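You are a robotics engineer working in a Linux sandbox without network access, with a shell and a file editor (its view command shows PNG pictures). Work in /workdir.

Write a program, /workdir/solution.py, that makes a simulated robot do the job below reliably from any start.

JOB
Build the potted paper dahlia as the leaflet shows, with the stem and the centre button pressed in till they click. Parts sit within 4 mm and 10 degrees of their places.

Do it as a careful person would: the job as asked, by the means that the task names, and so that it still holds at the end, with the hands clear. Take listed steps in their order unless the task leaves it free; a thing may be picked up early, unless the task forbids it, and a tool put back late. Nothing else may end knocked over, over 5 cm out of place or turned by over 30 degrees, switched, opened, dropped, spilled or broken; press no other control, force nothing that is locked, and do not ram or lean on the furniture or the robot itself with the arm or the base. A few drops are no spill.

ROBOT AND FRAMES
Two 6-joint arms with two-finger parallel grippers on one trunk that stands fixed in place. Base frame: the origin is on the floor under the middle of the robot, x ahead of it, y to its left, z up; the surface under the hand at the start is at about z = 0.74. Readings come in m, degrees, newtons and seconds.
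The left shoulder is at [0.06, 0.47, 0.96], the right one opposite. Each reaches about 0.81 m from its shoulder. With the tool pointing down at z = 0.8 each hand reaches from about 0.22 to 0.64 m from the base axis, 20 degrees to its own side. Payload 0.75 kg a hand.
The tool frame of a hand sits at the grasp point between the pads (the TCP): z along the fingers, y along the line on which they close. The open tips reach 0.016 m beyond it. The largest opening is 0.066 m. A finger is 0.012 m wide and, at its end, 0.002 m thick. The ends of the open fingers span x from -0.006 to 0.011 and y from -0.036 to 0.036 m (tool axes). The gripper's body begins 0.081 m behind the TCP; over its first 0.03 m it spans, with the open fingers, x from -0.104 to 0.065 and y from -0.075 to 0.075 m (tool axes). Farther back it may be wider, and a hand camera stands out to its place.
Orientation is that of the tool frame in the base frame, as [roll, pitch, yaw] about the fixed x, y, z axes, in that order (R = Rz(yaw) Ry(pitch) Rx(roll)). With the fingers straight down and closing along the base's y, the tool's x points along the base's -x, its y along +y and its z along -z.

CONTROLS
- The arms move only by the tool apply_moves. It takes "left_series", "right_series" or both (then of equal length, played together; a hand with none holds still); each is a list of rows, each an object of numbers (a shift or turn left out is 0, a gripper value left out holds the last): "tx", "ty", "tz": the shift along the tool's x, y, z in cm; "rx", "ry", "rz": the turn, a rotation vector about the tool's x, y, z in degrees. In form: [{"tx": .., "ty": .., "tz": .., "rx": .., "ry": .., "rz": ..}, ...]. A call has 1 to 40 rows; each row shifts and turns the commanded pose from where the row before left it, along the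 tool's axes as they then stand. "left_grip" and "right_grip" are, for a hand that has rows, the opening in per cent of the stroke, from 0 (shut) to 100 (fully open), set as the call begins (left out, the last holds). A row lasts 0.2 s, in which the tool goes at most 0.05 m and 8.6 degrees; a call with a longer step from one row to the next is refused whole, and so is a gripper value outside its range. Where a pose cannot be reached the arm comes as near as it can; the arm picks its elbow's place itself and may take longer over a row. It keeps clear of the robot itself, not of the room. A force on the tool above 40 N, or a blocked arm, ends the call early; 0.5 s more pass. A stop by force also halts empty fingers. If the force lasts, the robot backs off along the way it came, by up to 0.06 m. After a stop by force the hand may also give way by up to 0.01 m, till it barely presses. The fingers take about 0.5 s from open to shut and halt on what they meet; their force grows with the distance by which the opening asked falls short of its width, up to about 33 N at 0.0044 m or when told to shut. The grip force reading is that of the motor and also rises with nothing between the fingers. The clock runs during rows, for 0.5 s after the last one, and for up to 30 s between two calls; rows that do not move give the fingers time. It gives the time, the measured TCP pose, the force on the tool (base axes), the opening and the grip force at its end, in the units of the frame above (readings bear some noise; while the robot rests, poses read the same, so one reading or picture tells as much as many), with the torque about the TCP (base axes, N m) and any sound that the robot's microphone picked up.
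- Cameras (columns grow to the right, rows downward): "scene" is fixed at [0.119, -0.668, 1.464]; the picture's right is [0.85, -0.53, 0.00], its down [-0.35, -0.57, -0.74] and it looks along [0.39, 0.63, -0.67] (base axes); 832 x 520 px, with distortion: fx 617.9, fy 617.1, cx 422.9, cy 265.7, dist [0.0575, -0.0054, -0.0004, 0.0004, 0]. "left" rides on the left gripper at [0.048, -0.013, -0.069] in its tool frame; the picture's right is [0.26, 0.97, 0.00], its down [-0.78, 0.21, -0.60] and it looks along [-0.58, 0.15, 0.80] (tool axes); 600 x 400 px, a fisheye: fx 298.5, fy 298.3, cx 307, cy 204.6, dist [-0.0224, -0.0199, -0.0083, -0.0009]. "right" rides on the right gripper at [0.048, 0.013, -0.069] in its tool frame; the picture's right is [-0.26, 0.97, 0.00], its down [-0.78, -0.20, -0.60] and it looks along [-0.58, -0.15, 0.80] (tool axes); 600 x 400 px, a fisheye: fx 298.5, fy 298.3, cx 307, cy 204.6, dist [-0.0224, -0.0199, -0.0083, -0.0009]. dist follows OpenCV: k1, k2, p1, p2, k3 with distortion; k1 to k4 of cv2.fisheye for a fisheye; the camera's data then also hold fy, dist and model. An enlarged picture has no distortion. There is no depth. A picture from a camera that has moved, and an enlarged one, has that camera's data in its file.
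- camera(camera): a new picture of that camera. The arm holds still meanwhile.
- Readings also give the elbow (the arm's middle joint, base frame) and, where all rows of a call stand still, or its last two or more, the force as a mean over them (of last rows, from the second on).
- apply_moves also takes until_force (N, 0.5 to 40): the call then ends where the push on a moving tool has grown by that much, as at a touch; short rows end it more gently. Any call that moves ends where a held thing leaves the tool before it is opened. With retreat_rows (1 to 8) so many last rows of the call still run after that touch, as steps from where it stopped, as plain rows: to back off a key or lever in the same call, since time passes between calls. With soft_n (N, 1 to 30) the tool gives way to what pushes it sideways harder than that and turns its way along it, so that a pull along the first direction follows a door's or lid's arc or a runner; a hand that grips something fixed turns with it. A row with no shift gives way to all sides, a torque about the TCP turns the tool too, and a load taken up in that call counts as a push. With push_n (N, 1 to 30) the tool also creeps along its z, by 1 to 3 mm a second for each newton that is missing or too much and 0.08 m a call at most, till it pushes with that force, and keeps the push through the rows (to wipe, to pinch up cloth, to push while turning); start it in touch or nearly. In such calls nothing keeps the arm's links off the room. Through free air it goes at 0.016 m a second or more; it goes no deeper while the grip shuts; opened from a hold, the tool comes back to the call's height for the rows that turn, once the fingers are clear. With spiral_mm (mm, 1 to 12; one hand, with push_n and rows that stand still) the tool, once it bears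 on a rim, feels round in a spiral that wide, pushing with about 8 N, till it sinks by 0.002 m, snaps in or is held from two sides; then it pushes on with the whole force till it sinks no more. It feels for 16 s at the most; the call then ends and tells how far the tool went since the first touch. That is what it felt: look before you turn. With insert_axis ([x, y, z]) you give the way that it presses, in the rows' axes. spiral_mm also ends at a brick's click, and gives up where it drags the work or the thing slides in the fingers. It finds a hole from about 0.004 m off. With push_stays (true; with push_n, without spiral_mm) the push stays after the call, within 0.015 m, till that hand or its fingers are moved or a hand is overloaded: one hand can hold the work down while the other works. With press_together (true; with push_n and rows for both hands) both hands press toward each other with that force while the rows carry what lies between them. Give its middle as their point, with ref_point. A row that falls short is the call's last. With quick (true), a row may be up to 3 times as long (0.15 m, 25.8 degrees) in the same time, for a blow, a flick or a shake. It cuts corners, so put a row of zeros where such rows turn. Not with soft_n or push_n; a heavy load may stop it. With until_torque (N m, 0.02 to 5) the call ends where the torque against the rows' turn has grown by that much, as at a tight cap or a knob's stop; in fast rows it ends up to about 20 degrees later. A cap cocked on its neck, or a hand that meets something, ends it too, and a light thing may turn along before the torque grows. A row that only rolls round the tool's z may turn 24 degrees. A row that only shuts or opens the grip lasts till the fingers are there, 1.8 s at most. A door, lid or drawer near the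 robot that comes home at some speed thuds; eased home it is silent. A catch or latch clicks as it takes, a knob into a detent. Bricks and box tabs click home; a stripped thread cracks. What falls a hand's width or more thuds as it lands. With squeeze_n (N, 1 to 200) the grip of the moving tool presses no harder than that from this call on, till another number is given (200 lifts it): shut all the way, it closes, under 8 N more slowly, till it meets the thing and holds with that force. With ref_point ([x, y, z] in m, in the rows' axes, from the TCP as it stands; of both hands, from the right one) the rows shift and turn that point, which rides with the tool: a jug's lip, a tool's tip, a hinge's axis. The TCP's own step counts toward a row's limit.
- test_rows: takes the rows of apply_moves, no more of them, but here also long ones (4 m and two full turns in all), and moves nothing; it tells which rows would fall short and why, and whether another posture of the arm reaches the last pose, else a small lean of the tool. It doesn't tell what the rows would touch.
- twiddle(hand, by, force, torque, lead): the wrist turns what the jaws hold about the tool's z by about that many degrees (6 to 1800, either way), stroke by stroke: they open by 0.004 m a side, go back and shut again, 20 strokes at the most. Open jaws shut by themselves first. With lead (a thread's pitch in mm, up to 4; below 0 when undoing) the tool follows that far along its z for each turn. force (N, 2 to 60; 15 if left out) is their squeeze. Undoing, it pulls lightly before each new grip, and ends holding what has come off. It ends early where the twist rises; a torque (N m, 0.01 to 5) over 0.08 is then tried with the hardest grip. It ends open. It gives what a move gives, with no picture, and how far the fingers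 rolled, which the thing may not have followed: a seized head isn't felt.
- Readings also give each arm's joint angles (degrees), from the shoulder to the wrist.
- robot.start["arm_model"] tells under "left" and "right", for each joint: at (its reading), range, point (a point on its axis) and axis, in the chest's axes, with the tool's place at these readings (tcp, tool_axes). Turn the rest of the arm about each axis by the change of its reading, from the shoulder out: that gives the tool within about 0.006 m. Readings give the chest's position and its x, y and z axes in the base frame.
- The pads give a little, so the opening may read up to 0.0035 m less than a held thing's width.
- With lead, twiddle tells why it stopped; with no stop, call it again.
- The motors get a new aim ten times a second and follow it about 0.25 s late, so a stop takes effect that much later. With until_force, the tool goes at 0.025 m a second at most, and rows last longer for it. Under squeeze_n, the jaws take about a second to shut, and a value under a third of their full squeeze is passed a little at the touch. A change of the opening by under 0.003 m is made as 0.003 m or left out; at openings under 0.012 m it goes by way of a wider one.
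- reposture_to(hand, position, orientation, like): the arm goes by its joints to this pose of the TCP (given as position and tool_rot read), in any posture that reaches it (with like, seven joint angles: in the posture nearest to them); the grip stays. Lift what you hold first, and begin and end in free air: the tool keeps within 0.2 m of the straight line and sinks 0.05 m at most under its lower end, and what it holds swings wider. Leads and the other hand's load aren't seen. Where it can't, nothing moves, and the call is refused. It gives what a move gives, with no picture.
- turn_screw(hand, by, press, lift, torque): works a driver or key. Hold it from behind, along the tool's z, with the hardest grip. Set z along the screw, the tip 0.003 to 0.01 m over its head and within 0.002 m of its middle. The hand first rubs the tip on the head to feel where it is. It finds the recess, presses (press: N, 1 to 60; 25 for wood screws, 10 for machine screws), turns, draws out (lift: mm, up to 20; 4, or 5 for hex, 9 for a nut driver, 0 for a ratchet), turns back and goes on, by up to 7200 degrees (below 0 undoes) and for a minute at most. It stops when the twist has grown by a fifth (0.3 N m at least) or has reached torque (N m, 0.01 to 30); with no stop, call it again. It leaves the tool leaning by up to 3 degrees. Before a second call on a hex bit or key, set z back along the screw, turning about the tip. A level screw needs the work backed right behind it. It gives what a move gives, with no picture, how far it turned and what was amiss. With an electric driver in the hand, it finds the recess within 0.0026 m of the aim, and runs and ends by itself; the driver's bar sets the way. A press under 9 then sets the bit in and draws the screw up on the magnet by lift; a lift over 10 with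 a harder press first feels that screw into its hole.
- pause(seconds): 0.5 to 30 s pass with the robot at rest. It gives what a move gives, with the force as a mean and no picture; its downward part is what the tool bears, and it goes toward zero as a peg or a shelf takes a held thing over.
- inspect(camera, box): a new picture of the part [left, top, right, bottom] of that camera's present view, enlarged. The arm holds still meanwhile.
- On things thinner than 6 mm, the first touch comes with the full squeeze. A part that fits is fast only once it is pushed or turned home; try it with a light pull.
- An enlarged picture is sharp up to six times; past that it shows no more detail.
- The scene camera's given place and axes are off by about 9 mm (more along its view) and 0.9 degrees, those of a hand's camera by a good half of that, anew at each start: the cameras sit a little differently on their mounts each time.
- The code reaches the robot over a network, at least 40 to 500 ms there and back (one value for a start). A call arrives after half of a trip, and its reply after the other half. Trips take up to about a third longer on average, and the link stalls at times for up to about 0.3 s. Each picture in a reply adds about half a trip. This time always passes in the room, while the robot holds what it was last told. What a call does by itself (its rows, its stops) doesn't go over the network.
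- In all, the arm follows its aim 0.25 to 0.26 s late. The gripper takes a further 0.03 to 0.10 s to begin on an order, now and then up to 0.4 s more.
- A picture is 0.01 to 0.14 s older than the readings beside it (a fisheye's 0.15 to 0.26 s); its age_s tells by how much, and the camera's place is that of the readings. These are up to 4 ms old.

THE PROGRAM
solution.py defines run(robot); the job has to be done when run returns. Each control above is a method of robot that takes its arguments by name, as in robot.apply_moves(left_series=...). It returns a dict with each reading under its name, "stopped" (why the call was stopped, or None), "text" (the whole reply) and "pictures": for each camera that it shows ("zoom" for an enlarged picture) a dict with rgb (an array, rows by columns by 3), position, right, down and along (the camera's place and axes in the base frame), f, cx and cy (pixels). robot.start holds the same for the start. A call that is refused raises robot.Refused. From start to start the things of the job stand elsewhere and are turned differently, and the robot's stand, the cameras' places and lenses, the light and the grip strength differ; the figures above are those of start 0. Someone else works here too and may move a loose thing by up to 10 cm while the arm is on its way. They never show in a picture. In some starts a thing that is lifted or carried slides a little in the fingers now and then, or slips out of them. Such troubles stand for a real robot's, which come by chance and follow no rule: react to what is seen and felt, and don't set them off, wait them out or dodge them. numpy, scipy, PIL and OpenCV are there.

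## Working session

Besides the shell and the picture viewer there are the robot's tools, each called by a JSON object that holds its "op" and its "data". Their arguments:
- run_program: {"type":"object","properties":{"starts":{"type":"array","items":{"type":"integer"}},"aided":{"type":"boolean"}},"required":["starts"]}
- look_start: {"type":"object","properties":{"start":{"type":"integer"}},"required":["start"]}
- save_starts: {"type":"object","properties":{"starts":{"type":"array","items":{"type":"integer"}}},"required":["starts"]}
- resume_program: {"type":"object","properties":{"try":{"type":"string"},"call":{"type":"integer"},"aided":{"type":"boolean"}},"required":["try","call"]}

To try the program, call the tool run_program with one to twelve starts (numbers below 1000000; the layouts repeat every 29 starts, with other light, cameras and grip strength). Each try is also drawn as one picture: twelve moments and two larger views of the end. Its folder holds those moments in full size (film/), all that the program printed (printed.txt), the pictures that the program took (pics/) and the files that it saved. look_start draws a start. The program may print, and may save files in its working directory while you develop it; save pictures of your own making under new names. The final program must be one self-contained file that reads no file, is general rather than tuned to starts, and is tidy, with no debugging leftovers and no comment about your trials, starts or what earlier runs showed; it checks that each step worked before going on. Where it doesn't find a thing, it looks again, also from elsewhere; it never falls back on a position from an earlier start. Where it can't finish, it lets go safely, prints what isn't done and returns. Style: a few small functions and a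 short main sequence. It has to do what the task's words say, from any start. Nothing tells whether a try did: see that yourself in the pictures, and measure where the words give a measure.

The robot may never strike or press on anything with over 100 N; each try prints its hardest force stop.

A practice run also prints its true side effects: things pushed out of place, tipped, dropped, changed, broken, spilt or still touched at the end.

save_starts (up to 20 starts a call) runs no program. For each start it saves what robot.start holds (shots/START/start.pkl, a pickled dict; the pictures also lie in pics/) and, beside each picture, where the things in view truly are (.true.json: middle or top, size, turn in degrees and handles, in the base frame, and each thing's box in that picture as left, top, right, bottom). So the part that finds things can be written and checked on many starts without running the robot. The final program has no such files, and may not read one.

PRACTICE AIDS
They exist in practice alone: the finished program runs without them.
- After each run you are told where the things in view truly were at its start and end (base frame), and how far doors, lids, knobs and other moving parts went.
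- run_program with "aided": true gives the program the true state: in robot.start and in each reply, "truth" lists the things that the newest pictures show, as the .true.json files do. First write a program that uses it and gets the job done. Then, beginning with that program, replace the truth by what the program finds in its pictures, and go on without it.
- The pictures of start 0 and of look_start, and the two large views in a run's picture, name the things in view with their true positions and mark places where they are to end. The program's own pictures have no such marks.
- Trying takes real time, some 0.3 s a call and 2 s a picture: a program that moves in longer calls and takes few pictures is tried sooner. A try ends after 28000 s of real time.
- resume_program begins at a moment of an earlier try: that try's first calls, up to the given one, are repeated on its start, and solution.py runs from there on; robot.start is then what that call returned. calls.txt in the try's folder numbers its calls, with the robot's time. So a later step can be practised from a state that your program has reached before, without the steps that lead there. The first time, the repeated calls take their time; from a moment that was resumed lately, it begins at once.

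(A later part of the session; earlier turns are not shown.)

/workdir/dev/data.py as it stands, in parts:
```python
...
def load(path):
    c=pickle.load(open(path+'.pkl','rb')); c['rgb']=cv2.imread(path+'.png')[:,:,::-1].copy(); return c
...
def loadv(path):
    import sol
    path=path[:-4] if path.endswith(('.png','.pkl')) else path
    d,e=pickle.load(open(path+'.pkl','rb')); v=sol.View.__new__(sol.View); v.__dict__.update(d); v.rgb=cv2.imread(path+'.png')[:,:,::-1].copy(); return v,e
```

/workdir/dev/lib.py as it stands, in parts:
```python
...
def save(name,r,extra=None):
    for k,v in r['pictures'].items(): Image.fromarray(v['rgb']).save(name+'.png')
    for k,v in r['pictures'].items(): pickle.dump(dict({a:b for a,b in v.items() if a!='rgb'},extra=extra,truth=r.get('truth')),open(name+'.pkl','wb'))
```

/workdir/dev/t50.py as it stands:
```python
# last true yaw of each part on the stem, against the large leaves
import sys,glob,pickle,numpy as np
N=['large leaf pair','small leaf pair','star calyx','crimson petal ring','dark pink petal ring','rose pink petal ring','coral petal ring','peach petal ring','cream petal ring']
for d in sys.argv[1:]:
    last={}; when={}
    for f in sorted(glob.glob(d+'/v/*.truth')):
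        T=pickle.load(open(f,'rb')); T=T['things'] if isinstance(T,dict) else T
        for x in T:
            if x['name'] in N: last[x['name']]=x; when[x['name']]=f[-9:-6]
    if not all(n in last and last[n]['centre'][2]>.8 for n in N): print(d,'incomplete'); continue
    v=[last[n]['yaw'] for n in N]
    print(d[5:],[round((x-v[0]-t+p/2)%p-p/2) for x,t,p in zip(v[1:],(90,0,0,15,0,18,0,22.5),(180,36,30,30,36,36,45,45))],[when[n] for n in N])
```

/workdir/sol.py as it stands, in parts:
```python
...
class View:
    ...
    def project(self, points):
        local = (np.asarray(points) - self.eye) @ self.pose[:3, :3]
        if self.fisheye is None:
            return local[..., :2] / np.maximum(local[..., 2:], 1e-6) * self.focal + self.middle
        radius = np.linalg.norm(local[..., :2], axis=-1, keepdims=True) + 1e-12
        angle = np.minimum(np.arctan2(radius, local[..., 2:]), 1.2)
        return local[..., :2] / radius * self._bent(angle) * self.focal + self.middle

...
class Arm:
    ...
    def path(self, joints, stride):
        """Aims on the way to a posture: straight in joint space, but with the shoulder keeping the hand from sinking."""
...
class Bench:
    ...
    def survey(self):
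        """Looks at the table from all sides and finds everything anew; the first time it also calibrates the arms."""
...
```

{"op": "run_program", "data": {"starts": [95,97,102,106,117,119,120,121,122,123,128,133], "aided": true}}

```text
start 95: the program ran to its end; ended at 1996 s after 1562 calls; force stops 0; side effects: none; picture: runs/042_start95/film.png
truly, at the start (base frame, m): weighted clay pot middle [0.38, 0.092, 0.765], turned 6.0 degrees; felt soil disc middle [0.371, -0.028, 0.745], turned -114.0 degrees; stem sleeve middle [0.473, 0.078, 0.75], turned -79.0 degrees; large leaf pair middle [0.622, 0.278, 0.746], turned -102.0 degrees; stem sleeve middle [0.302, 0.038, 0.75], turned 82.0 degrees; small leaf pair middle [0.5, -0.161, 0.746], turned -97.0 degrees; stem sleeve middle [0.298, -0.027, 0.75], turned -159.0 degrees; star calyx middle [0.523, 0.272, 0.746], turned 102.0 degrees; crimson petal ring middle [0.362, 0.319, 0.745], turned -103.0 degrees; dark pink petal ring middle [0.61, -0.141, 0.746], turned 10.0 degrees; rose pink petal ring middle [0.346, -0.16, 0.748], turned -47.0 degrees; coral petal ring middle [0.502, 0.379, 0.749], turned -177.0 degrees; peach petal ring middle [0.487, -0.006, 0.749], turned -87.0 degrees; cream petal ring middle [0.501, 0.139, 0.749], turned -156.0 degrees; stamen ring middle [0.568, 0.039, 0.745], turned 165.0 degrees; flower stem middle [0.673, 0.145, 0.858], turned -12.0 degrees
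truly, at the end (base frame, m): weighted clay pot middle [0.38, 0.092, 0.765], turned 6.0 degrees; felt soil disc middle [0.38, 0.092, 0.795], turned -128.0 degrees; stem sleeve middle [0.38, 0.092, 0.811], turned -27.0 degrees; large leaf pair middle [0.38, 0.092, 0.827], turned -121.0 degrees; stem sleeve middle [0.38, 0.092, 0.874], turned 75.0 degrees; small leaf pair middle [0.38, 0.092, 0.858], turned -33.0 degrees; stem sleeve middle [0.38, 0.092, 0.843], turned 158.0 degrees; crimson petal ring middle [0.38, 0.092, 0.901], turned -90.0 degrees; dark pink petal ring middle [0.38, 0.092, 0.912], turned 15.0 degrees; rose pink petal ring middle [0.38, 0.092, 0.924], turned -11.0 degrees; coral petal ring middle [0.38, 0.092, 0.935], turned 114.0 degrees; peach petal ring middle [0.38, 0.092, 0.945], turned -75.0 degrees; cream petal ring middle [0.38, 0.092, 0.955], turned -143.0 degrees; stamen ring middle [0.38, 0.092, 0.961], turned 158.0 degrees; flower stem middle [0.38, 0.092, 0.866], turned -29.0 degrees; centre button middle [0.38, 0.092, 0.978], turned 179.0 degrees
The dahlia is built.

start 97: the program ran to its end; ended at 1784 s after 1548 calls; force stops 0; side effects: none; picture: runs/042_start97/film.png
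truly, at the start (base frame, m): weighted clay pot middle [0.494, 0.061, 0.765], turned -91.0 degrees; felt soil disc middle [0.401, 0.107, 0.745], turned -165.0 degrees; stem sleeve middle [0.292, 0.024, 0.75], turned 104.0 degrees; large leaf pair middle [0.647, 0.253, 0.746], turned 106.0 degrees; stem sleeve middle [0.377, -0.041, 0.75], turned 92.0 degrees; small leaf pair middle [0.464, -0.171, 0.746], turned -98.0 degrees; stem sleeve middle [0.331, 0.033, 0.75], turned -142.0 degrees; star calyx middle [0.394, 0.196, 0.746], turned 6.0 degrees; crimson petal ring middle [0.374, 0.312, 0.745], turned -91.0 degrees; dark pink petal ring middle [0.575, -0.193, 0.746], turned -71.0 degrees; rose pink petal ring middle [0.365, -0.165, 0.748], turned -68.0 degrees; coral petal ring middle [0.512, 0.235, 0.749], turned 143.0 degrees; peach petal ring middle [0.443, -0.049, 0.749], turned 93.0 degrees; cream petal ring middle [0.594, 0.049, 0.749], turned -82.0 degrees; stamen ring middle [0.325, -0.268, 0.745], turned 81.0 degrees; flower stem middle [0.618, 0.13, 0.858], turned -3.0 degrees
truly, at the end (base frame, m): weighted clay pot middle [0.495, 0.06, 0.765], turned -90.0 degrees; felt soil disc middle [0.495, 0.06, 0.795], turned 179.0 degrees; stem sleeve middle [0.495, 0.06, 0.874], turned 137.0 degrees; large leaf pair middle [0.495, 0.06, 0.827], turned 136.0 degrees; stem sleeve middle [0.495, 0.06, 0.811], turned 99.0 degrees; small leaf pair middle [0.495, 0.06, 0.858], turned -133.0 degrees; crimson petal ring middle [0.494, 0.06, 0.901], turned -77.0 degrees; dark pink petal ring middle [0.495, 0.06, 0.912], turned -90.0 degrees; rose pink petal ring middle [0.495, 0.06, 0.924], turned -44.0 degrees; coral petal ring middle [0.495, 0.06, 0.935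], turned 153.0 degrees; peach petal ring middle [0.495, 0.06, 0.945], turned 94.0 degrees; cream petal ring middle [0.495, 0.06, 0.955], turned -66.0 degrees; stamen ring middle [0.495, 0.06, 0.961], turned 46.0 degrees; flower stem middle [0.495, 0.06, 0.866], turned 1.0 degrees; centre button middle [0.495, 0.06, 0.978], turned -93.0 degrees
The dahlia is built.

start 102: the program ran to its end; ended at 2170 s after 1756 calls; force stops 0; side effects: none; picture: runs/042_start102/film.png
truly, at the start (base frame, m): weighted clay pot middle [0.492, 0.077, 0.765], turned -95.0 degrees; felt soil disc middle [0.448, -0.037, 0.745], turned -113.0 degrees; stem sleeve middle [0.556, 0.167, 0.75], turned -51.0 degrees; large leaf pair middle [0.633, 0.287, 0.746], turned -80.0 degrees; stem sleeve middle [0.394, 0.194, 0.75], turned -97.0 degrees; small leaf pair middle [0.464, -0.156, 0.746], turned -67.0 degrees; stem sleeve middle [0.4, 0.101, 0.75], turned 16.0 degrees; star calyx middle [0.311, 0.188, 0.746], turned -109.0 degrees; crimson petal ring middle [0.339, 0.336, 0.745], turned -90.0 degrees; dark pink petal ring middle [0.624, -0.168, 0.746], turned 28.0 degrees; rose pink petal ring middle [0.342, -0.212, 0.748], turned -5.0 degrees; coral petal ring middle [0.485, 0.308, 0.749], turned -116.0 degrees; peach petal ring middle [0.33, 0.019, 0.749], turned 90.0 degrees; cream petal ring middle [0.491, 0.174, 0.749], turned -157.0 degrees; stamen ring middle [0.535, -0.044, 0.745], turned 50.0 degrees; flower stem middle [0.64, 0.064, 0.858], turned 11.0 degrees
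truly, at the end (base frame, m): weighted clay pot middle [0.492, 0.076, 0.765], turned -95.0 degrees; felt soil disc middle [0.492, 0.075, 0.795], turned -102.0 degrees; stem sleeve middle [0.492, 0.076, 0.811], turned -61.0 degrees; large leaf pair middle [0.492, 0.076, 0.827], turned -106.0 degrees; small leaf pair middle [0.493, 0.076, 0.858], turned -15.0 degrees; stem sleeve middle [0.492, 0.076, 0.843], turned 7.0 degrees; crimson petal ring middle [0.493, 0.076, 0.901], turned -76.0 degrees; dark pink petal ring middle [0.492, 0.076, 0.912], turned 120.0 degrees; rose pink petal ring middle [0.492, 0.076, 0.924], turned 38.0 degrees; coral petal ring middle [0.493, 0.076, 0.935], turned -158.0 degrees; peach petal ring middle [0.493, 0.076, 0.945], turned 120.0 degrees; cream petal ring middle [0.492, 0.076, 0.955], turned -127.0 degrees; stamen ring middle [0.493, 0.076, 0.961], turned 107.0 degrees; flower stem middle [0.492, 0.076, 0.866], turned 0.0 degrees; centre button middle [0.492, 0.076, 0.978], turned -57.0 degrees
The dahlia is built.

start 106: the program ran to its end; ended at 1870 s after 1598 calls; force stops 0; side effects: none; picture: runs/042_start106/film.png
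truly, at the start (base frame, m): weighted clay pot middle [0.365, 0.005, 0.765], turned 94.0 degrees; felt soil disc middle [0.211, -0.026, 0.745], turned -91.0 degrees; stem sleeve middle [0.406, -0.163, 0.75], turned 0.0 degrees; large leaf pair middle [0.553, 0.21, 0.746], turned -84.0 degrees; stem sleeve middle [0.262, -0.073, 0.75], turned 7.0 degrees; small leaf pair middle [0.292, -0.121, 0.746], turned 1.0 degrees; stem sleeve middle [0.494, -0.073, 0.75], turned 31.0 degrees; star calyx middle [0.208, 0.066, 0.746], turned -13.0 degrees; crimson petal ring middle [0.254, 0.236, 0.745], turned -86.0 degrees; dark pink petal ring middle [0.496, -0.19, 0.746], turned -175.0 degrees; rose pink petal ring middle [0.244, -0.252, 0.748], turned 167.0 degrees; coral petal ring middle [0.443, 0.296, 0.749], turned -109.0 degrees; peach petal ring middle [0.501, -0.006, 0.749], turned -99.0 degrees; cream petal ring middle [0.317, 0.116, 0.749], turned -114.0 degrees; stamen ring middle [0.273, -0.002, 0.745], turned 6.0 degrees; flower stem middle [0.481, 0.099, 0.858], turned 4.0 degrees
truly, at the end (base frame, m): weighted clay pot middle [0.366, 0.005, 0.765], turned 94.0 degrees; felt soil disc middle [0.366, 0.005, 0.795], turned -108.0 degrees; stem sleeve middle [0.365, 0.005, 0.843], turned 27.0 degrees; large leaf pair middle [0.366, 0.005, 0.827], turned -119.0 degrees; stem sleeve middle [0.366, 0.005, 0.874], turned -11.0 degrees; small leaf pair middle [0.366, 0.005, 0.858], turned -30.0 degrees; stem sleeve middle [0.366, 0.004, 0.811], turned 31.0 degrees; star calyx middle [0.367, 0.007, 0.89], turned 62.0 degrees; crimson petal ring middle [0.366, 0.005, 0.901], turned -60.0 degrees; dark pink petal ring middle [0.366, 0.005, 0.912], turned -135.0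 degrees; rose pink petal ring middle [0.365, 0.005, 0.924], turned 133.0 degrees; coral petal ring middle [0.366, 0.005, 0.935], turned -172.0 degrees; peach petal ring middle [0.366, 0.005, 0.945], turned -120.0 degrees; cream petal ring middle [0.366, 0.005, 0.955], turned -97.0 degrees; stamen ring middle [0.366, 0.005, 0.961], turned 51.0 degrees; flower stem middle [0.366, 0.005, 0.866], turned -11.0 degrees
Starting over, because the felt disc is not in its place.
The dahlia is built.

start 117: the program ran to its end; ended at 4194 s after 2409 calls; force stops 0; side effects: none; picture: runs/042_start117/film.png
truly, at the start (base frame, m): weighted clay pot middle [0.457, 0.021, 0.765], turned -91.0 degrees; felt soil disc middle [0.342, 0.018, 0.745], turned 107.0 degrees; stem sleeve middle [0.339, -0.105, 0.75], turned -48.0 degrees; large leaf pair middle [0.582, 0.194, 0.746], turned 86.0 degrees; stem sleeve middle [0.497, 0.161, 0.75], turned -167.0 degrees; small leaf pair middle [0.466, -0.249, 0.746], turned -102.0 degrees; stem sleeve middle [0.267, -0.013, 0.75], turned -40.0 degrees; star calyx middle [0.258, 0.078, 0.746], turned 108.0 degrees; crimson petal ring middle [0.353, 0.26, 0.745], turned -83.0 degrees; dark pink petal ring middle [0.621, -0.246, 0.746], turned 10.0 degrees; rose pink petal ring middle [0.294, -0.222, 0.748], turned -95.0 degrees; coral petal ring middle [0.486, 0.266, 0.749], turned -2.0 degrees; peach petal ring middle [0.494, -0.127, 0.749], turned -163.0 degrees; cream petal ring middle [0.443, 0.144, 0.749], turned 81.0 degrees; stamen ring middle [0.269, -0.058, 0.745], turned -131.0 degrees; flower stem middle [0.567, 0.004, 0.858], turned -11.0 degrees
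truly, at the end (base frame, m): weighted clay pot middle [0.457, 0.021, 0.765], turned -91.0 degrees; felt soil disc middle [0.457, 0.021, 0.795], turned 79.0 degrees; stem sleeve middle [0.457, 0.021, 0.811], turned -11.0 degrees; large leaf pair middle [0.458, 0.021, 0.827], turned 59.0 degrees; stem sleeve middle [0.457, 0.022, 0.874], turned -143.0 degrees; small leaf pair middle [0.457, 0.021, 0.858], turned -31.0 degrees; stem sleeve middle [0.457, 0.021, 0.843], turned -9.0 degrees; star calyx middle [0.459, 0.023, 0.89], turned 60.0 degrees; crimson petal ring middle [0.457, 0.022, 0.901], turned -59.0 degrees; dark pink petal ring middle [0.457, 0.022, 0.912], turned 44.0 degrees; rose pink petal ring middle [0.457, 0.022, 0.924], turned -121.0 degrees; coral petal ring middle [0.457, 0.022, 0.935], turned 6.0 degrees; peach petal ring middle [0.457, 0.022, 0.945], turned -170.0 degrees; cream petal ring middle [0.498, 0.147, 0.749], turned -113.0 degrees; stamen ring middle [0.269, -0.058, 0.745], turned -131.0 degrees; flower stem middle [0.457, 0.021, 0.866], turned -3.0 degrees
Starting over, because the left arm was stopped.
Starting over, because the cream ring is not turned as the leaflet shows.
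Starting over, because the cream ring is not turned as the leaflet shows.
Starting over, because the cream ring is not turned as the leaflet shows.
Starting over, because the cream ring is not turned as the leaflet shows.
Starting over, because the cream ring is not turned as the leaflet shows.
Starting over, because the cream ring is not turned as the leaflet shows.
Not done: stamen ring, button.

start 119: the program ran to its end; ended at 1847 s after 1517 calls; force stops 0; side effects: none; picture: runs/042_start119/film.png
truly, at the start (base frame, m): weighted clay pot middle [0.434, 0.071, 0.765], turned 98.0 degrees; felt soil disc middle [0.223, 0.124, 0.745], turned 165.0 degrees; stem sleeve middle [0.297, -0.006, 0.75], turned -53.0 degrees; large leaf pair middle [0.538, 0.319, 0.746], turned -99.0 degrees; stem sleeve middle [0.339, 0.169, 0.75], turned -58.0 degrees; small leaf pair middle [0.371, -0.138, 0.746], turned -109.0 degrees; stem sleeve middle [0.427, 0.297, 0.75], turned -26.0 degrees; star calyx middle [0.236, 0.228, 0.746], turned 165.0 degrees; crimson petal ring middle [0.262, 0.389, 0.745], turned -90.0 degrees; dark pink petal ring middle [0.495, -0.117, 0.746], turned -71.0 degrees; rose pink petal ring middle [0.239, -0.088, 0.748], turned -75.0 degrees; coral petal ring middle [0.421, 0.391, 0.749], turned 41.0 degrees; peach petal ring middle [0.422, 0.175, 0.749], turned -93.0 degrees; cream petal ring middle [0.307, 0.1, 0.749], turned -174.0 degrees; stamen ring middle [0.532, 0.048, 0.745], turned 73.0 degrees; flower stem middle [0.54, 0.15, 0.858], turned -15.0 degrees
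truly, at the end (base frame, m): weighted clay pot middle [0.434, 0.071, 0.765], turned 98.0 degrees; felt soil disc middle [0.434, 0.071, 0.795], turned -126.0 degrees; stem sleeve middle [0.434, 0.071, 0.811], turned -35.0 degrees; large leaf pair middle [0.434, 0.071, 0.827], turned -152.0 degrees; stem sleeve middle [0.434, 0.071, 0.874], turned -29.0 degrees; small leaf pair middle [0.434, 0.071, 0.858], turned -63.0 degrees; stem sleeve middle [0.434, 0.071, 0.843], turned -8.0 degrees; crimson petal ring middle [0.434, 0.071, 0.901], turned -61.0 degrees; dark pink petal ring middle [0.434, 0.071, 0.912], turned -17.0 degrees; rose pink petal ring middle [0.434, 0.071, 0.924], turned -43.0 degrees; coral petal ring middle [0.434, 0.071, 0.935], turned -26.0 degrees; peach petal ring middle [0.434, 0.071, 0.945], turned -60.0 degrees; cream petal ring middle [0.434, 0.071, 0.955], turned -173.0 degrees; stamen ring middle [0.434, 0.071, 0.961], turned -175.0 degrees; flower stem middle [0.434, 0.071, 0.866], turned -32.0 degrees; centre button middle [0.434, 0.071, 0.978], turned -107.0 degrees
The dahlia is built.

start 120: the program ran to its end; ended at 1794 s after 1477 calls; force stops 0; side effects: none; picture: runs/042_start120/film.png
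truly, at the start (base frame, m): weighted clay pot middle [0.446, -0.053, 0.765], turned 145.0 degrees; felt soil disc middle [0.271, -0.159, 0.745], turned -90.0 degrees; stem sleeve middle [0.328, -0.109, 0.75], turned -50.0 degrees; large leaf pair middle [0.572, 0.188, 0.746], turned -88.0 degrees; stem sleeve middle [0.415, 0.121, 0.75], turned 163.0 degrees; small leaf pair middle [0.394, -0.231, 0.746], turned -88.0 degrees; stem sleeve middle [0.292, 0.011, 0.75], turned 58.0 degrees; star calyx middle [0.292, 0.081, 0.746], turned -65.0 degrees; crimson petal ring middle [0.289, 0.195, 0.745], turned -89.0 degrees; dark pink petal ring middle [0.523, -0.282, 0.746], turned -160.0 degrees; rose pink petal ring middle [0.303, -0.315, 0.748], turned -9.0 degrees; coral petal ring middle [0.472, 0.239, 0.749], turned 24.0 degrees; peach petal ring middle [0.565, -0.124, 0.749], turned -96.0 degrees; cream petal ring middle [0.474, 0.11, 0.749], turned -89.0 degrees; stamen ring middle [0.598, -0.026, 0.745], turned 154.0 degrees; flower stem middle [0.581, 0.05, 0.858], turned 3.0 degrees
truly, at the end (base frame, m): weighted clay pot middle [0.446, -0.053, 0.765], turned 144.0 degrees; felt soil disc middle [0.447, -0.053, 0.795], turned -121.0 degrees; stem sleeve middle [0.446, -0.053, 0.811], turned -53.0 degrees; large leaf pair middle [0.446, -0.053, 0.827], turned -135.0 degrees; stem sleeve middle [0.446, -0.053, 0.874], turned 141.0 degrees; small leaf pair middle [0.446, -0.053, 0.858], turned -46.0 degrees; stem sleeve middle [0.446, -0.053, 0.843], turned 44.0 degrees; crimson petal ring middle [0.446, -0.053, 0.901], turned -46.0 degrees; dark pink petal ring middle [0.447, -0.053, 0.912], turned -150.0 degrees; rose pink petal ring middle [0.446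, -0.053, 0.924], turned -30.0 degrees; coral petal ring middle [0.446, -0.053, 0.935], turned -43.0 degrees; peach petal ring middle [0.446, -0.053, 0.945], turned -91.0 degrees; cream petal ring middle [0.446, -0.053, 0.955], turned -68.0 degrees; stamen ring middle [0.447, -0.053, 0.961], turned -165.0 degrees; flower stem middle [0.446, -0.053, 0.866], turned -7.0 degrees; centre button middle [0.446, -0.053, 0.978], turned -11.0 degrees
The dahlia is built.

start 121: the program ran to its end; ended at 2310 s after 1506 calls; force stops 0; side effects: none; picture: runs/042_start121/film.png
truly, at the start (base frame, m): weighted clay pot middle [0.341, 0.105, 0.765], turned -173.0 degrees; felt soil disc middle [0.323, -0.006, 0.745], turned -92.0 degrees; stem sleeve middle [0.469, -0.093, 0.75], turned 84.0 degrees; large leaf pair middle [0.584, 0.219, 0.746], turned -101.0 degrees; stem sleeve middle [0.437, 0.134, 0.75], turned 104.0 degrees; small leaf pair middle [0.419, -0.222, 0.746], turned -91.0 degrees; stem sleeve middle [0.456, -0.056, 0.75], turned -106.0 degrees; star calyx middle [0.251, 0.149, 0.746], turned -178.0 degrees; crimson petal ring middle [0.319, 0.284, 0.745], turned -8.0 degrees; dark pink petal ring middle [0.551, -0.22, 0.746], turned -44.0 degrees; rose pink petal ring middle [0.29, -0.117, 0.748], turned -59.0 degrees; coral petal ring middle [0.488, 0.288, 0.749], turned -179.0 degrees; peach petal ring middle [0.585, -0.055, 0.749], turned 100.0 degrees; cream petal ring middle [0.485, 0.003, 0.749], turned -1.0 degrees; stamen ring middle [0.426, 0.09, 0.745], turned -169.0 degrees; flower stem middle [0.569, 0.046, 0.858], turned 9.0 degrees
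truly, at the end (base frame, m): weighted clay pot middle [0.342, 0.105, 0.765], turned -174.0 degrees; felt soil disc middle [0.342, 0.105, 0.795], turned -125.0 degrees; stem sleeve middle [0.342, 0.105, 0.843], turned 74.0 degrees; large leaf pair middle [0.342, 0.105, 0.827], turned -121.0 degrees; stem sleeve middle [0.342, 0.105, 0.811], turned 125.0 degrees; small leaf pair middle [0.342, 0.105, 0.858], turned -30.0 degrees; stem sleeve middle [0.342, 0.105, 0.874], turned -116.0 degrees; crimson petal ring middle [0.342, 0.105, 0.901], turned -1.0 degrees; dark pink petal ring middle [0.342, 0.105, 0.912], turned -15.0 degrees; rose pink petal ring middle [0.342, 0.105, 0.924], turned -85.0 degrees; coral petal ring middle [0.342, 0.105, 0.935], turned -175.0 degrees; peach petal ring middle [0.342, 0.105, 0.945], turned 150.0 degrees; cream petal ring middle [0.342, 0.105, 0.955], turned -10.0 degrees; stamen ring middle [0.342, 0.105, 0.961], turned -103.0 degrees; flower stem middle [0.342, 0.105, 0.866], turned -6.0 degrees; centre button middle [0.342, 0.105, 0.978], turned 178.0 degrees
The dahlia is built.

start 122: the program ran to its end; ended at 2265 s after 1458 calls; force stops 0; side effects: none; picture: runs/042_start122/film.png
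truly, at the start (base frame, m): weighted clay pot middle [0.445, -0.025, 0.765], turned -90.0 degrees; felt soil disc middle [0.271, 0.013, 0.745], turned -118.0 degrees; stem sleeve middle [0.363, -0.083, 0.75], turned 3.0 degrees; large leaf pair middle [0.595, 0.241, 0.746], turned 82.0 degrees; stem sleeve middle [0.481, 0.064, 0.75], turned 131.0 degrees; small leaf pair middle [0.416, -0.275, 0.746], turned -90.0 degrees; stem sleeve middle [0.55, -0.091, 0.75], turned 114.0 degrees; star calyx middle [0.327, 0.1, 0.746], turned -94.0 degrees; crimson petal ring middle [0.322, 0.208, 0.745], turned -86.0 degrees; dark pink petal ring middle [0.531, -0.266, 0.746], turned 17.0 degrees; rose pink petal ring middle [0.3, -0.26, 0.748], turned -158.0 degrees; coral petal ring middle [0.465, 0.134, 0.749], turned 1.0 degrees; peach petal ring middle [0.454, -0.135, 0.749], turned -123.0 degrees; cream petal ring middle [0.289, -0.098, 0.749], turned 142.0 degrees; stamen ring middle [0.354, 0.026, 0.745], turned -39.0 degrees; flower stem middle [0.556, 0.0, 0.858], turned -31.0 degrees
truly, at the end (base frame, m): weighted clay pot middle [0.445, -0.025, 0.765], turned -90.0 degrees; felt soil disc middle [0.445, -0.026, 0.795], turned -151.0 degrees; stem sleeve middle [0.445, -0.025, 0.874], turned 15.0 degrees; large leaf pair middle [0.445, -0.025, 0.827], turned 44.0 degrees; stem sleeve middle [0.445, -0.025, 0.843], turned 144.0 degrees; small leaf pair middle [0.445, -0.026, 0.858], turned -46.0 degrees; stem sleeve middle [0.445, -0.025, 0.811], turned 123.0 degrees; crimson petal ring middle [0.445, -0.025, 0.901], turned -46.0 degrees; dark pink petal ring middle [0.445, -0.025, 0.912], turned 59.0 degrees; rose pink petal ring middle [0.445, -0.025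, 0.924], turned -173.0 degrees; coral petal ring middle [0.445, -0.025, 0.935], turned 26.0 degrees; peach petal ring middle [0.445, -0.025, 0.945], turned -135.0 degrees; cream petal ring middle [0.445, -0.025, 0.955], turned 116.0 degrees; stamen ring middle [0.445, -0.025, 0.961], turned -48.0 degrees; flower stem middle [0.445, -0.025, 0.866], turned -43.0 degrees; centre button middle [0.445, -0.025, 0.978], turned 43.0 degrees
The dahlia is built.

start 123: the program ran to its end; ended at 2345 s after 1615 calls; force stops 0; side effects: none; picture: runs/042_start123/film.png
truly, at the start (base frame, m): weighted clay pot middle [0.393, 0.154, 0.765], turned 0.0 degrees; felt soil disc middle [0.372, 0.054, 0.745], turned 22.0 degrees; stem sleeve middle [0.322, 0.123, 0.75], turned -172.0 degrees; large leaf pair middle [0.627, 0.358, 0.746], turned 97.0 degrees; stem sleeve middle [0.506, 0.246, 0.75], turned 100.0 degrees; small leaf pair middle [0.463, -0.04, 0.746], turned -89.0 degrees; stem sleeve middle [0.287, -0.146, 0.75], turned 12.0 degrees; star calyx middle [0.321, 0.31, 0.746], turned -112.0 degrees; crimson petal ring middle [0.344, 0.443, 0.745], turned -88.0 degrees; dark pink petal ring middle [0.578, -0.101, 0.746], turned 36.0 degrees; rose pink petal ring middle [0.366, -0.049, 0.748], turned -95.0 degrees; coral petal ring middle [0.476, 0.41, 0.749], turned -21.0 degrees; peach petal ring middle [0.63, 0.119, 0.749], turned 175.0 degrees; cream petal ring middle [0.409, 0.267, 0.749], turned -162.0 degrees; stamen ring middle [0.473, 0.191, 0.745], turned 135.0 degrees; flower stem middle [0.63, 0.22, 0.858], turned -12.0 degrees
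truly, at the end (base frame, m): weighted clay pot middle [0.393, 0.154, 0.765], turned 0.0 degrees; felt soil disc middle [0.394, 0.154, 0.795], turned 37.0 degrees; stem sleeve middle [0.393, 0.154, 0.874], turned -36.0 degrees; large leaf pair middle [0.393, 0.154, 0.827], turned 54.0 degrees; stem sleeve middle [0.393, 0.154, 0.843], turned 105.0 degrees; small leaf pair middle [0.393, 0.154, 0.858], turned -36.0 degrees; stem sleeve middle [0.394, 0.154, 0.811], turned 37.0 degrees; star calyx middle [0.394, 0.152, 0.89], turned -90.0 degrees; crimson petal ring middle [0.393, 0.154, 0.901], turned -96.0 degrees; dark pink petal ring middle [0.394, 0.154, 0.912], turned 69.0 degrees; rose pink petal ring middle [0.394, 0.154, 0.924], turned -89.0 degrees; coral petal ring middle [0.393, 0.154, 0.935], turned -36.0 degrees; peach petal ring middle [0.393, 0.154, 0.945], turned 145.0 degrees; cream petal ring middle [0.393, 0.154, 0.955], turned -149.0 degrees; stamen ring middle [0.393, 0.154, 0.961], turned -171.0 degrees; flower stem middle [0.393, 0.154, 0.866], turned -30.0 degrees
Starting over, because the felt disc is not in its place.
The dahlia is built.

start 128: the program ran to its end; ended at 2011 s after 1455 calls; force stops 0; side effects: none; picture: runs/042_start128/film.png
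truly, at the start (base frame, m): weighted clay pot middle [0.422, -0.032, 0.765], turned 71.0 degrees; felt soil disc middle [0.299, -0.103, 0.745], turned 16.0 degrees; stem sleeve middle [0.296, 0.067, 0.75], turned -160.0 degrees; large leaf pair middle [0.534, 0.194, 0.746], turned -83.0 degrees; stem sleeve middle [0.529, -0.078, 0.75], turned 74.0 degrees; small leaf pair middle [0.389, -0.238, 0.746], turned -73.0 degrees; stem sleeve middle [0.474, 0.053, 0.75], turned 175.0 degrees; star calyx middle [0.217, -0.053, 0.746], turned -173.0 degrees; crimson petal ring middle [0.25, 0.197, 0.745], turned -110.0 degrees; dark pink petal ring middle [0.521, -0.325, 0.746], turned 158.0 degrees; rose pink petal ring middle [0.249, -0.23, 0.748], turned 160.0 degrees; coral petal ring middle [0.395, 0.244, 0.749], turned -170.0 degrees; peach petal ring middle [0.534, -0.152, 0.749], turned 168.0 degrees; cream petal ring middle [0.408, 0.147, 0.749], turned 16.0 degrees; stamen ring middle [0.364, -0.127, 0.745], turned 11.0 degrees; flower stem middle [0.557, 0.035, 0.858], turned 16.0 degrees
truly, at the end (base frame, m): weighted clay pot middle [0.423, -0.032, 0.765], turned 70.0 degrees; felt soil disc middle [0.423, -0.032, 0.795], turned 35.0 degrees; stem sleeve middle [0.422, -0.032, 0.874], turned -99.0 degrees; large leaf pair middle [0.423, -0.032, 0.827], turned -120.0 degrees; stem sleeve middle [0.423, -0.033, 0.843], turned 64.0 degrees; small leaf pair middle [0.423, -0.033, 0.858], turned -30.0 degrees; stem sleeve middle [0.423, -0.033, 0.811], turned 162.0 degrees; crimson petal ring middle [0.423, -0.033, 0.901], turned -60.0 degrees; dark pink petal ring middle [0.423, -0.033, 0.912], turned 165.0 degrees; rose pink petal ring middle [0.423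, -0.033, 0.924], turned 128.0 degrees; coral petal ring middle [0.423, -0.033, 0.935], turned 151.0 degrees; peach petal ring middle [0.423, -0.032, 0.945], turned 149.0 degrees; cream petal ring middle [0.423, -0.032, 0.955], turned 40.0 degrees; stamen ring middle [0.423, -0.033, 0.961], turned -15.0 degrees; flower stem middle [0.423, -0.032, 0.866], turned 4.0 degrees; centre button middle [0.423, -0.032, 0.978], turned -27.0 degrees
The dahlia is built.

start 133: the program ran to its end; ended at 1898 s after 1502 calls; force stops 0; side effects: none; picture: runs/042_start133/film.png
truly, at the start (base frame, m): weighted clay pot middle [0.467, -0.014, 0.765], turned -108.0 degrees; felt soil disc middle [0.328, -0.032, 0.745], turned -120.0 degrees; stem sleeve middle [0.27, 0.16, 0.75], turned -38.0 degrees; large leaf pair middle [0.573, 0.226, 0.746], turned -113.0 degrees; stem sleeve middle [0.314, 0.1, 0.75], turned 8.0 degrees; small leaf pair middle [0.418, -0.169, 0.746], turned -93.0 degrees; stem sleeve middle [0.256, -0.037, 0.75], turned -72.0 degrees; star calyx middle [0.251, 0.097, 0.746], turned -55.0 degrees; crimson petal ring middle [0.324, 0.33, 0.745], turned 70.0 degrees; dark pink petal ring middle [0.537, -0.232, 0.746], turned 6.0 degrees; rose pink petal ring middle [0.316, -0.243, 0.748], turned 161.0 degrees; coral petal ring middle [0.462, 0.281, 0.749], turned 85.0 degrees; peach petal ring middle [0.591, -0.022, 0.749], turned 97.0 degrees; cream petal ring middle [0.412, 0.125, 0.749], turned 81.0 degrees; stamen ring middle [0.255, -0.078, 0.745], turned -44.0 degrees; flower stem middle [0.583, 0.091, 0.858], turned 8.0 degrees
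truly, at the end (base frame, m): weighted clay pot middle [0.468, -0.014, 0.765], turned -108.0 degrees; felt soil disc middle [0.467, -0.013, 0.795], turned -157.0 degrees; stem sleeve middle [0.467, -0.014, 0.874], turned -60.0 degrees; large leaf pair middle [0.468, -0.014, 0.827], turned -150.0 degrees; stem sleeve middle [0.467, -0.014, 0.811], turned -35.0 degrees; small leaf pair middle [0.467, -0.014, 0.858], turned -60.0 degrees; stem sleeve middle [0.467, -0.014, 0.843], turned -22.0 degrees; star calyx middle [0.467, -0.016, 0.89], turned -116.0 degrees; crimson petal ring middle [0.468, -0.014, 0.901], turned 89.0 degrees; dark pink petal ring middle [0.468, -0.014, 0.912], turned 45.0 degrees; rose pink petal ring middle [0.468, -0.013, 0.924], turned 138.0 degrees; coral petal ring middle [0.467, -0.013, 0.935], turned 13.0 degrees; peach petal ring middle [0.467, -0.013, 0.945], turned 120.0 degrees; cream petal ring middle [0.468, -0.014, 0.955], turned 99.0 degrees; stamen ring middle [0.468, -0.014, 0.961], turned 0.0 degrees; flower stem middle [0.468, -0.014, 0.866], turned -5.0 degrees
Starting over, because the peach ring is not in its place.
The dahlia is built.
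```

```bash
cd /workdir; python dev/t50.py runs/042_start* 2>&1 | tail -14; python dev/t56.py 042; grep -A48 "=== thread cream" runs/042_start117/out.txt | cut -c1-170 | head -50
```

```text
042_start102 [1, 1, 0, 1, 0, 2, 1, 2] ['144', '144', '144', '144', '144', '144', '144', '144', '144']
042_start106 [-1, 1, -1, -1, 0, 1, -1, 0] ['151', '151', '151', '151', '151', '151', '151', '151', '151']
runs/042_start117 incomplete
042_start119 [-1, 1, 1, 0, 1, 0, 2, 2] ['132', '132', '132', '132', '132', '132', '132', '132', '132']
042_start120 [-1, -3, -1, 0, -4, 2, -1, -2] ['130', '130', '130', '130', '130', '130', '130', '130', '130']
042_start121 [1, 1, 0, 1, 0, 0, 1, -2] ['134', '134', '134', '134', '134', '134', '134', '134', '134']
042_start122 [0, 0, 0, 0, -1, 0, 1, 4] ['131', '131', '131', '131', '131', '131', '131', '131', '131']
042_start123 [0, 0, 0, 0, 1, 0, 0, 0] ['153', '153', '153', '153', '153', '153', '153', '153', '153']
042_start128 [0, 0, 1, 0, -4, 1, -1, 2] ['131', '131', '131', '131', '131', '131', '131', '131', '131']
042_start133 [0, -2, -1, 0, 0, 1, 0, 2] ['147', '147', '147', '147', '147', '147', '147', '147', '147']
042_start95 [-2, 1, 1, 1, 2, 1, 1, 0] ['140', '140', '140', '140', '140', '140', '140', '140', '140']
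042_start97 [1, -3, -3, -1, 0, -1, 3, 0] ['139', '139', '139', '139', '139', '139', '139', '139', '139']
name n | grip miss sd xy, mean z | ahead mean sd | depth mean sd min | tilt>8 | multi-entry | entry xy, z mean
felt      12 [0.5 0.6] -0.3 | 2.5 0.7 | 9.3 0.7 8.2 | 0 1 | 0.65 0.52
sleeve    36 [0.6 0.7] -0.2 | 2.8 0.8 | 12.7 0.8 10.9 | 0 1 | 0.68 0.10
large     12 [0.6 0.5] -0.5 | 2.8 0.4 | 8.6 1.0 5.8 | 0 2 | 0.76 0.80
small     12 [0.6 0.8] -0.0 | 2.7 0.6 | 7.9 0.9 5.4 | 0 1 | 0.39 0.22
calyx     12 [1.  0.9] 0.6 | 2.9 0.5 | 6.9 1.1 5.6 | 0 0 | 0.72 0.22
crimson   12 [0.7 0.6] 1.0 | 2.2 0.6 | 5.9 0.9 4.4 | 0 0 | 0.77 0.21
dark      12 [0.5 0.6] 1.2 | 2.3 0.8 | 5.5 0.8 4.4 | 0 3 | 0.66 0.49
rose      12 [1.  1.3] 0.9 | 2.0 0.5 | 5.7 0.7 4.0 | 0 0 | 0.49 0.17
coral     12 [0.7 0.6] 1.3 | 1.3 0.7 | 5.5 0.6 4.3 | 0 0 | 0.58 0.70
peach     12 [0.6 0.8] 1.2 | 1.4 1.0 | 3.7 1.2 1.5 | 0 2 | 0.79 0.95
cream     11 [0.7 1.1] 1.5 | 1.6 0.4 | 3.4 0.9 2.0 | 0 0 | 0.65 -0.09
stamen    11 [0.8 0.5] -0.3 | 3.2 0.5 | 8.3 0.6 6.9 | 0 0 | 0.61 0.50
button    11 [0.7 0.7] -0.1 | 2.4 0.6 | 11.7 0.5 11.0 | 0 0 | 0.58 -0.23
1872 === thread cream ring left -86.95 30 -85.94 30 0.2706 0.125
1888 112_top shows 1.402 off [-1.6  1.   0. ]
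1890 113_seated name peach ring turn 59.5 off -1.388 T TRUE peach [457  21 945] yaw -167.0 tilt 0
1918 114_hover name cream ring shows 2.329 off [-1.11  1.02 -1.37] T TRUE cream [443 144 749] yaw 81.0 tilt 0
1932 gripped 0.0163 [ 1.59 -0.87  1.55]
1937 115_hold shows 1.614 through 1.179 moved [ 1.09 -1.17 -1.86] at [ 3.77  0.4  -0.85] T TRUE cream [439 146 786] yaw 69.0 tilt 1
1937 116_petals turn -8.079 off -13.04 T TRUE cream [440 146 786] yaw 69.0 tilt 1
1947 turn -20.21 352 0.2034
1950 REPLY stopped in row 8 (left hand): the held thing left the tool; the commanded pose is now the measured one thud
1951 MISHAP the left arm was stopped
2056 survey [0.46 0.02 0.79] [0.57 0.01 0.74] 
   stamen ring [274.77 -56.23 749.  ] 0 28 
   button [529.99 127.08 758.  ] 0 15
2056 leaning cream ring [503.   149.62 758.04] [-6.34 -5.14  0.  ] 0.9329 1.698 0.558 13
2056 parts lost [] built 13 []
2056 === thread stamen ring left -108.8 30 -76.98 30 0.1625 0.0125
2098 135_top shows 1.402 off [-0.9  0.6  0. ]
2101 136_seated name cream ring turn 82 off 22.11 T TRUE peach [457  21 945] yaw -167.0 tilt 0
2134 regrip left (np.float64(-19.007411832931545), 30) 0.0069 [-1.89  0.97 -1.1 ]
2140 regrip left (np.float64(-19.007411832931545), 30) 0.0066 [-1.27  0.33 -1.99]
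2159 137_top shows 1.4 off [0.1 0.  0. ]
2161 138_seated name cream ring turn 82 off 21.78 T TRUE peach [457  21 945] yaw -167.0 tilt 0
2194 regrip left (np.float64(-19.000322941211053), 30) 0.0066 [-0.38 -0.18 -1.56]
2200 regrip left (np.float64(-19.000322941211053), 30) 0.0067 [-0.66 -0.17 -4.25]
2219 139_top shows 1.403 off [ 0.1 -0.1  0. ]
2221 140_seated name cream ring turn 82 off 22 T TRUE peach [457  21 946] yaw -167.0 tilt 0
2254 regrip left (np.float64(-18.99961708850948), 30) 0.0066 [-0.78 -0.07 -1.46]
2260 regrip left (np.float64(-18.99961708850948), 30) 0.0066 [-0.79  0.01 -4.46]
2279 141_top shows 1.403 off [0.  0.2 0. ]
2281 142_seated name cream ring turn 82 off 21.97 T TRUE peach [457  22 945] yaw -167.0 tilt 0
2314 regrip left (np.float64(-18.98685258984664), 30) 0.0067 [-0.5   0.16 -1.57]
2320 regrip left (np.float64(-18.98685258984664), 30) 0.0066 [-0.08 -0.67 -1.96]
2339 143_top shows 1.404 off [ 0.  -0.2  0. ]
2341 144_seated name cream ring turn 82 off 21.72 T TRUE peach [457  21 945] yaw -167.0 tilt 0
2341 MISHAP the cream ring is not turned as the leaflet shows
2448 survey [0.46 0.02 0.79] [0.57 0.01 0.74] 
   stamen ring [274.54 -56.09 749.  ] 0 28 
   button [530.39 127.2  758.  ] 0 15
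2448 parts lost [] built 13 []
2448 === thread stamen ring left -108.8 30 -77 30 0.1625 0.0125
2468 163_top shows 1.403 off [-0.1  0.2  0. ]
2470 164_seated name cream ring turn 82 off 22.1 T TRUE peach [457  21 945] yaw -167.0 tilt 0
2504 regrip left (np.float64(-18.993940068117993), 30) 0.0066 [-0.38 -0.04 -1.76]
2509 regrip left (np.float64(-18.993940068117993), 30) 0.0067 [-0.91 -0.05 -3.07]
2528 165_top shows 1.398 off [ 0.1 -0.1  0. ]
2531 166_seated name cream ring turn 82 off -22.35 T TRUE peach [457  22 946] yaw -167.0 tilt 0
2563 regrip left (np.float64(-18.993235628554842), 30) 0.0066 [ 0.52 -0.47 -0.66]
2569 regrip left (np.float64(-18.993235628554842), 30) 0.0066 [ 0.4  -0.46 -2.67]
2588 167_top shows 1.402 off [0.  0.2 0. ]
```

```bash
cd /workdir && python - <<'P'
import sys; sys.path.insert(0,'dev'); from data import *
import pickle,glob,numpy as np
from PIL import Image
fs=sorted(glob.glob('runs/042_start117/v/*survey.pkl'))[18:36]
p=np.array([.503,.1496,.755]); tiles=[]
for f in fs:
    v,e=loadv(f); px=v.project(p)
    if 30<px[0]<570 and 30<px[1]<370:
        x,y=px.astype(int); im=Image.fromarray(v.rgb).crop((x-45,y-45,x+45,y+45)).resize((225,225),Image.BICUBIC); tiles.append(im)
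W=Image.new('RGB',(225*6,225*3))
for i,t in enumerate(tiles[:18]): W.paste(t,(225*(i%6),225*(i//6)))
W.save('view/a.png')
for n in (117,125,134):
    try:
        t=pickle.load(open(f'runs/042_start117/v/{n:03d}.truth','rb')); t=t['things'] if isinstance(t,dict) else t
        print([x for x in t if 'cream' in x['name']])
    except Exception as e: print(e)
P
ls runs/042_start117/v/*.truth | sed -n '75,85p'
```

```text
[Errno 2] No such file or directory: 'runs/042_start117/v/117.truth'
[Errno 2] No such file or directory: 'runs/042_start117/v/125.truth'
[Errno 2] No such file or directory: 'runs/042_start117/v/134.truth'
runs/042_start117/v/093.truth
runs/042_start117/v/094.truth
runs/042_start117/v/095.truth
runs/042_start117/v/096.truth
runs/042_start117/v/097.truth
runs/042_start117/v/098.truth
runs/042_start117/v/099.truth
runs/042_start117/v/100.truth
runs/042_start117/v/101.truth
runs/042_start117/v/102.truth
runs/042_start117/v/103.truth
```

View /workdir/view/a.png

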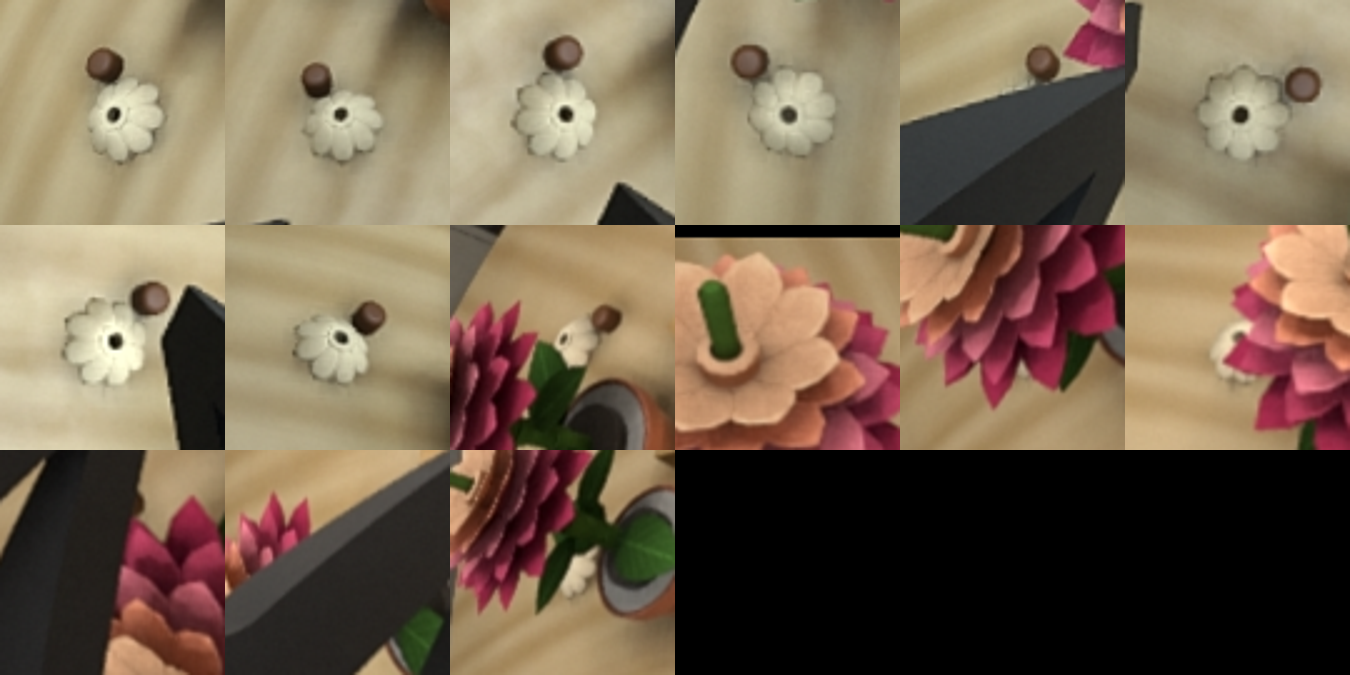

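```bash
cd /workdir && python - <<'P'
import glob,re,numpy as np,collections
n=0; sl=[]
for f in sorted(sum([glob.glob(f'runs/{p}_start*/out.txt') for p in ('033','034','036','039','042')],[])):
    n+=1
    for blk in open(f).read().split('=== ')[1:]:
        head=' '.join(blk.split()[:3])
        h=re.findall(r'_hold shows (\S+) through (\S+) moved \[(.*?)\] at \[(.*?)\](?: T .* tilt (\d+))?',blk)
        v=lambda s:np.array(s.split(),float)
        dep=lambda x:v(x[3])[0]*.5-v(x[3])[2]*.866
        if 'left the tool' in blk:
            m=re.search(r'parts lost (.*)',blk)
            print(f.split('/')[1],head,'depth %.1f'%dep(h[0]) if h else '', 'nholds',len(h),'entry' in blk, 'thud' in blk,'|',m[1][:110] if m else '')
        elif len(h)>=2 and blk.startswith('thread'): sl.append((head.split()[1],round(dep(h[0]),1),round(dep(h[1])-dep(h[0]),1)))
print(n,'runs',len(sl),'carries'); print([s for s in sl if s[2]<-1.4])
P
```

```text
033_start29 thread stamen ring  nholds 0 False False | [] built 13 []
033_start31 thread rose pink depth 5.9 nholds 2 False False | [] built 10 []
033_start42 thread coral ring depth 6.2 nholds 1 False True | [] built 10 []
034_start30 thread cream ring  nholds 0 False False | [] built 12 []
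034_start30 thread cream ring  nholds 0 False False | [] built 12 []
034_start30 thread cream ring  nholds 0 False False | [] built 12 []
034_start44 relocate small leaves depth 6.9 nholds 1 False True | [] built 4 [('small leaves', array([275.42, -70.5 , 750.13]), array([-14.11,  12.04,   0.  ]))]
034_start44 relocate cream ring depth 2.4 nholds 1 False True | [] built 4 []
034_start44 thread cream ring depth 3.3 nholds 1 False True | [] built 12 []
036_start58 thread stamen ring  nholds 0 False False | [] built 13 []
036_start60 thread coral ring depth 5.3 nholds 1 False False | [] built 10 []
036_start62 thread coral ring depth 3.2 nholds 1 False False | [] built 10 [('coral ring', array([456.32, -17.02, 938.  ]), array([-23.36,  11.65,   0.  ]))]
036_start70 thread rose pink depth 5.8 nholds 2 False False | [] built 10 []
036_start70 thread cream ring  nholds 0 False False | [] built 12 []
039_start97 thread stamen ring depth 7.3 nholds 1 False True | ['stamen ring'] built 12 []
042_start117 thread cream ring depth 2.6 nholds 1 False True | [] built 13 []
55 runs 763 carries
[('dark', np.float64(5.7), np.float64(-3.1)), ('coral', np.float64(5.5), np.float64(-1.6)), ('cream', np.float64(2.7), np.float64(-2.0)), ('small', np.float64(7.9), np.float64(-2.9)), ('small', np.float64(7.9), np.float64(-4.0)), ('stamen', np.float64(8.0), np.float64(-2.1)), ('cream', np.float64(5.0), np.float64(-3.1)), ('dark', np.float64(6.6), np.float64(-2.6)), ('dark', np.float64(5.7), np.float64(-2.9)), ('coral', np.float64(3.7), np.float64(-1.8)), ('calyx', np.float64(7.8), np.float64(-1.6)), ('small', np.float64(8.2), np.float64(-1.5)), ('cream', np.float64(5.0), np.float64(-1.5)), ('rose', np.float64(4.4), np.float64(-1.7)), ('cream', np.float64(3.7), np.float64(-1.8)), ('small', np.float64(7.0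), np.float64(-2.2)), ('rose', np.float64(5.9), np.float64(-1.6)), ('peach', np.float64(3.8), np.float64(-2.0)), ('small', np.float64(7.1), np.float64(-3.4)), ('sleeve', np.float64(12.9), np.float64(-1.6)), ('cream', np.float64(3.4), np.float64(-2.3)), ('cream', np.float64(4.5), np.float64(-1.5)), ('rose', np.float64(5.5), np.float64(-1.8)), ('sleeve', np.float64(12.9), np.float64(-2.1)), ('cream', np.float64(2.9), np.float64(-1.5)), ('stamen', np.float64(8.1), np.float64(-2.0)), ('peach', np.float64(3.8), np.float64(-1.6))]
```

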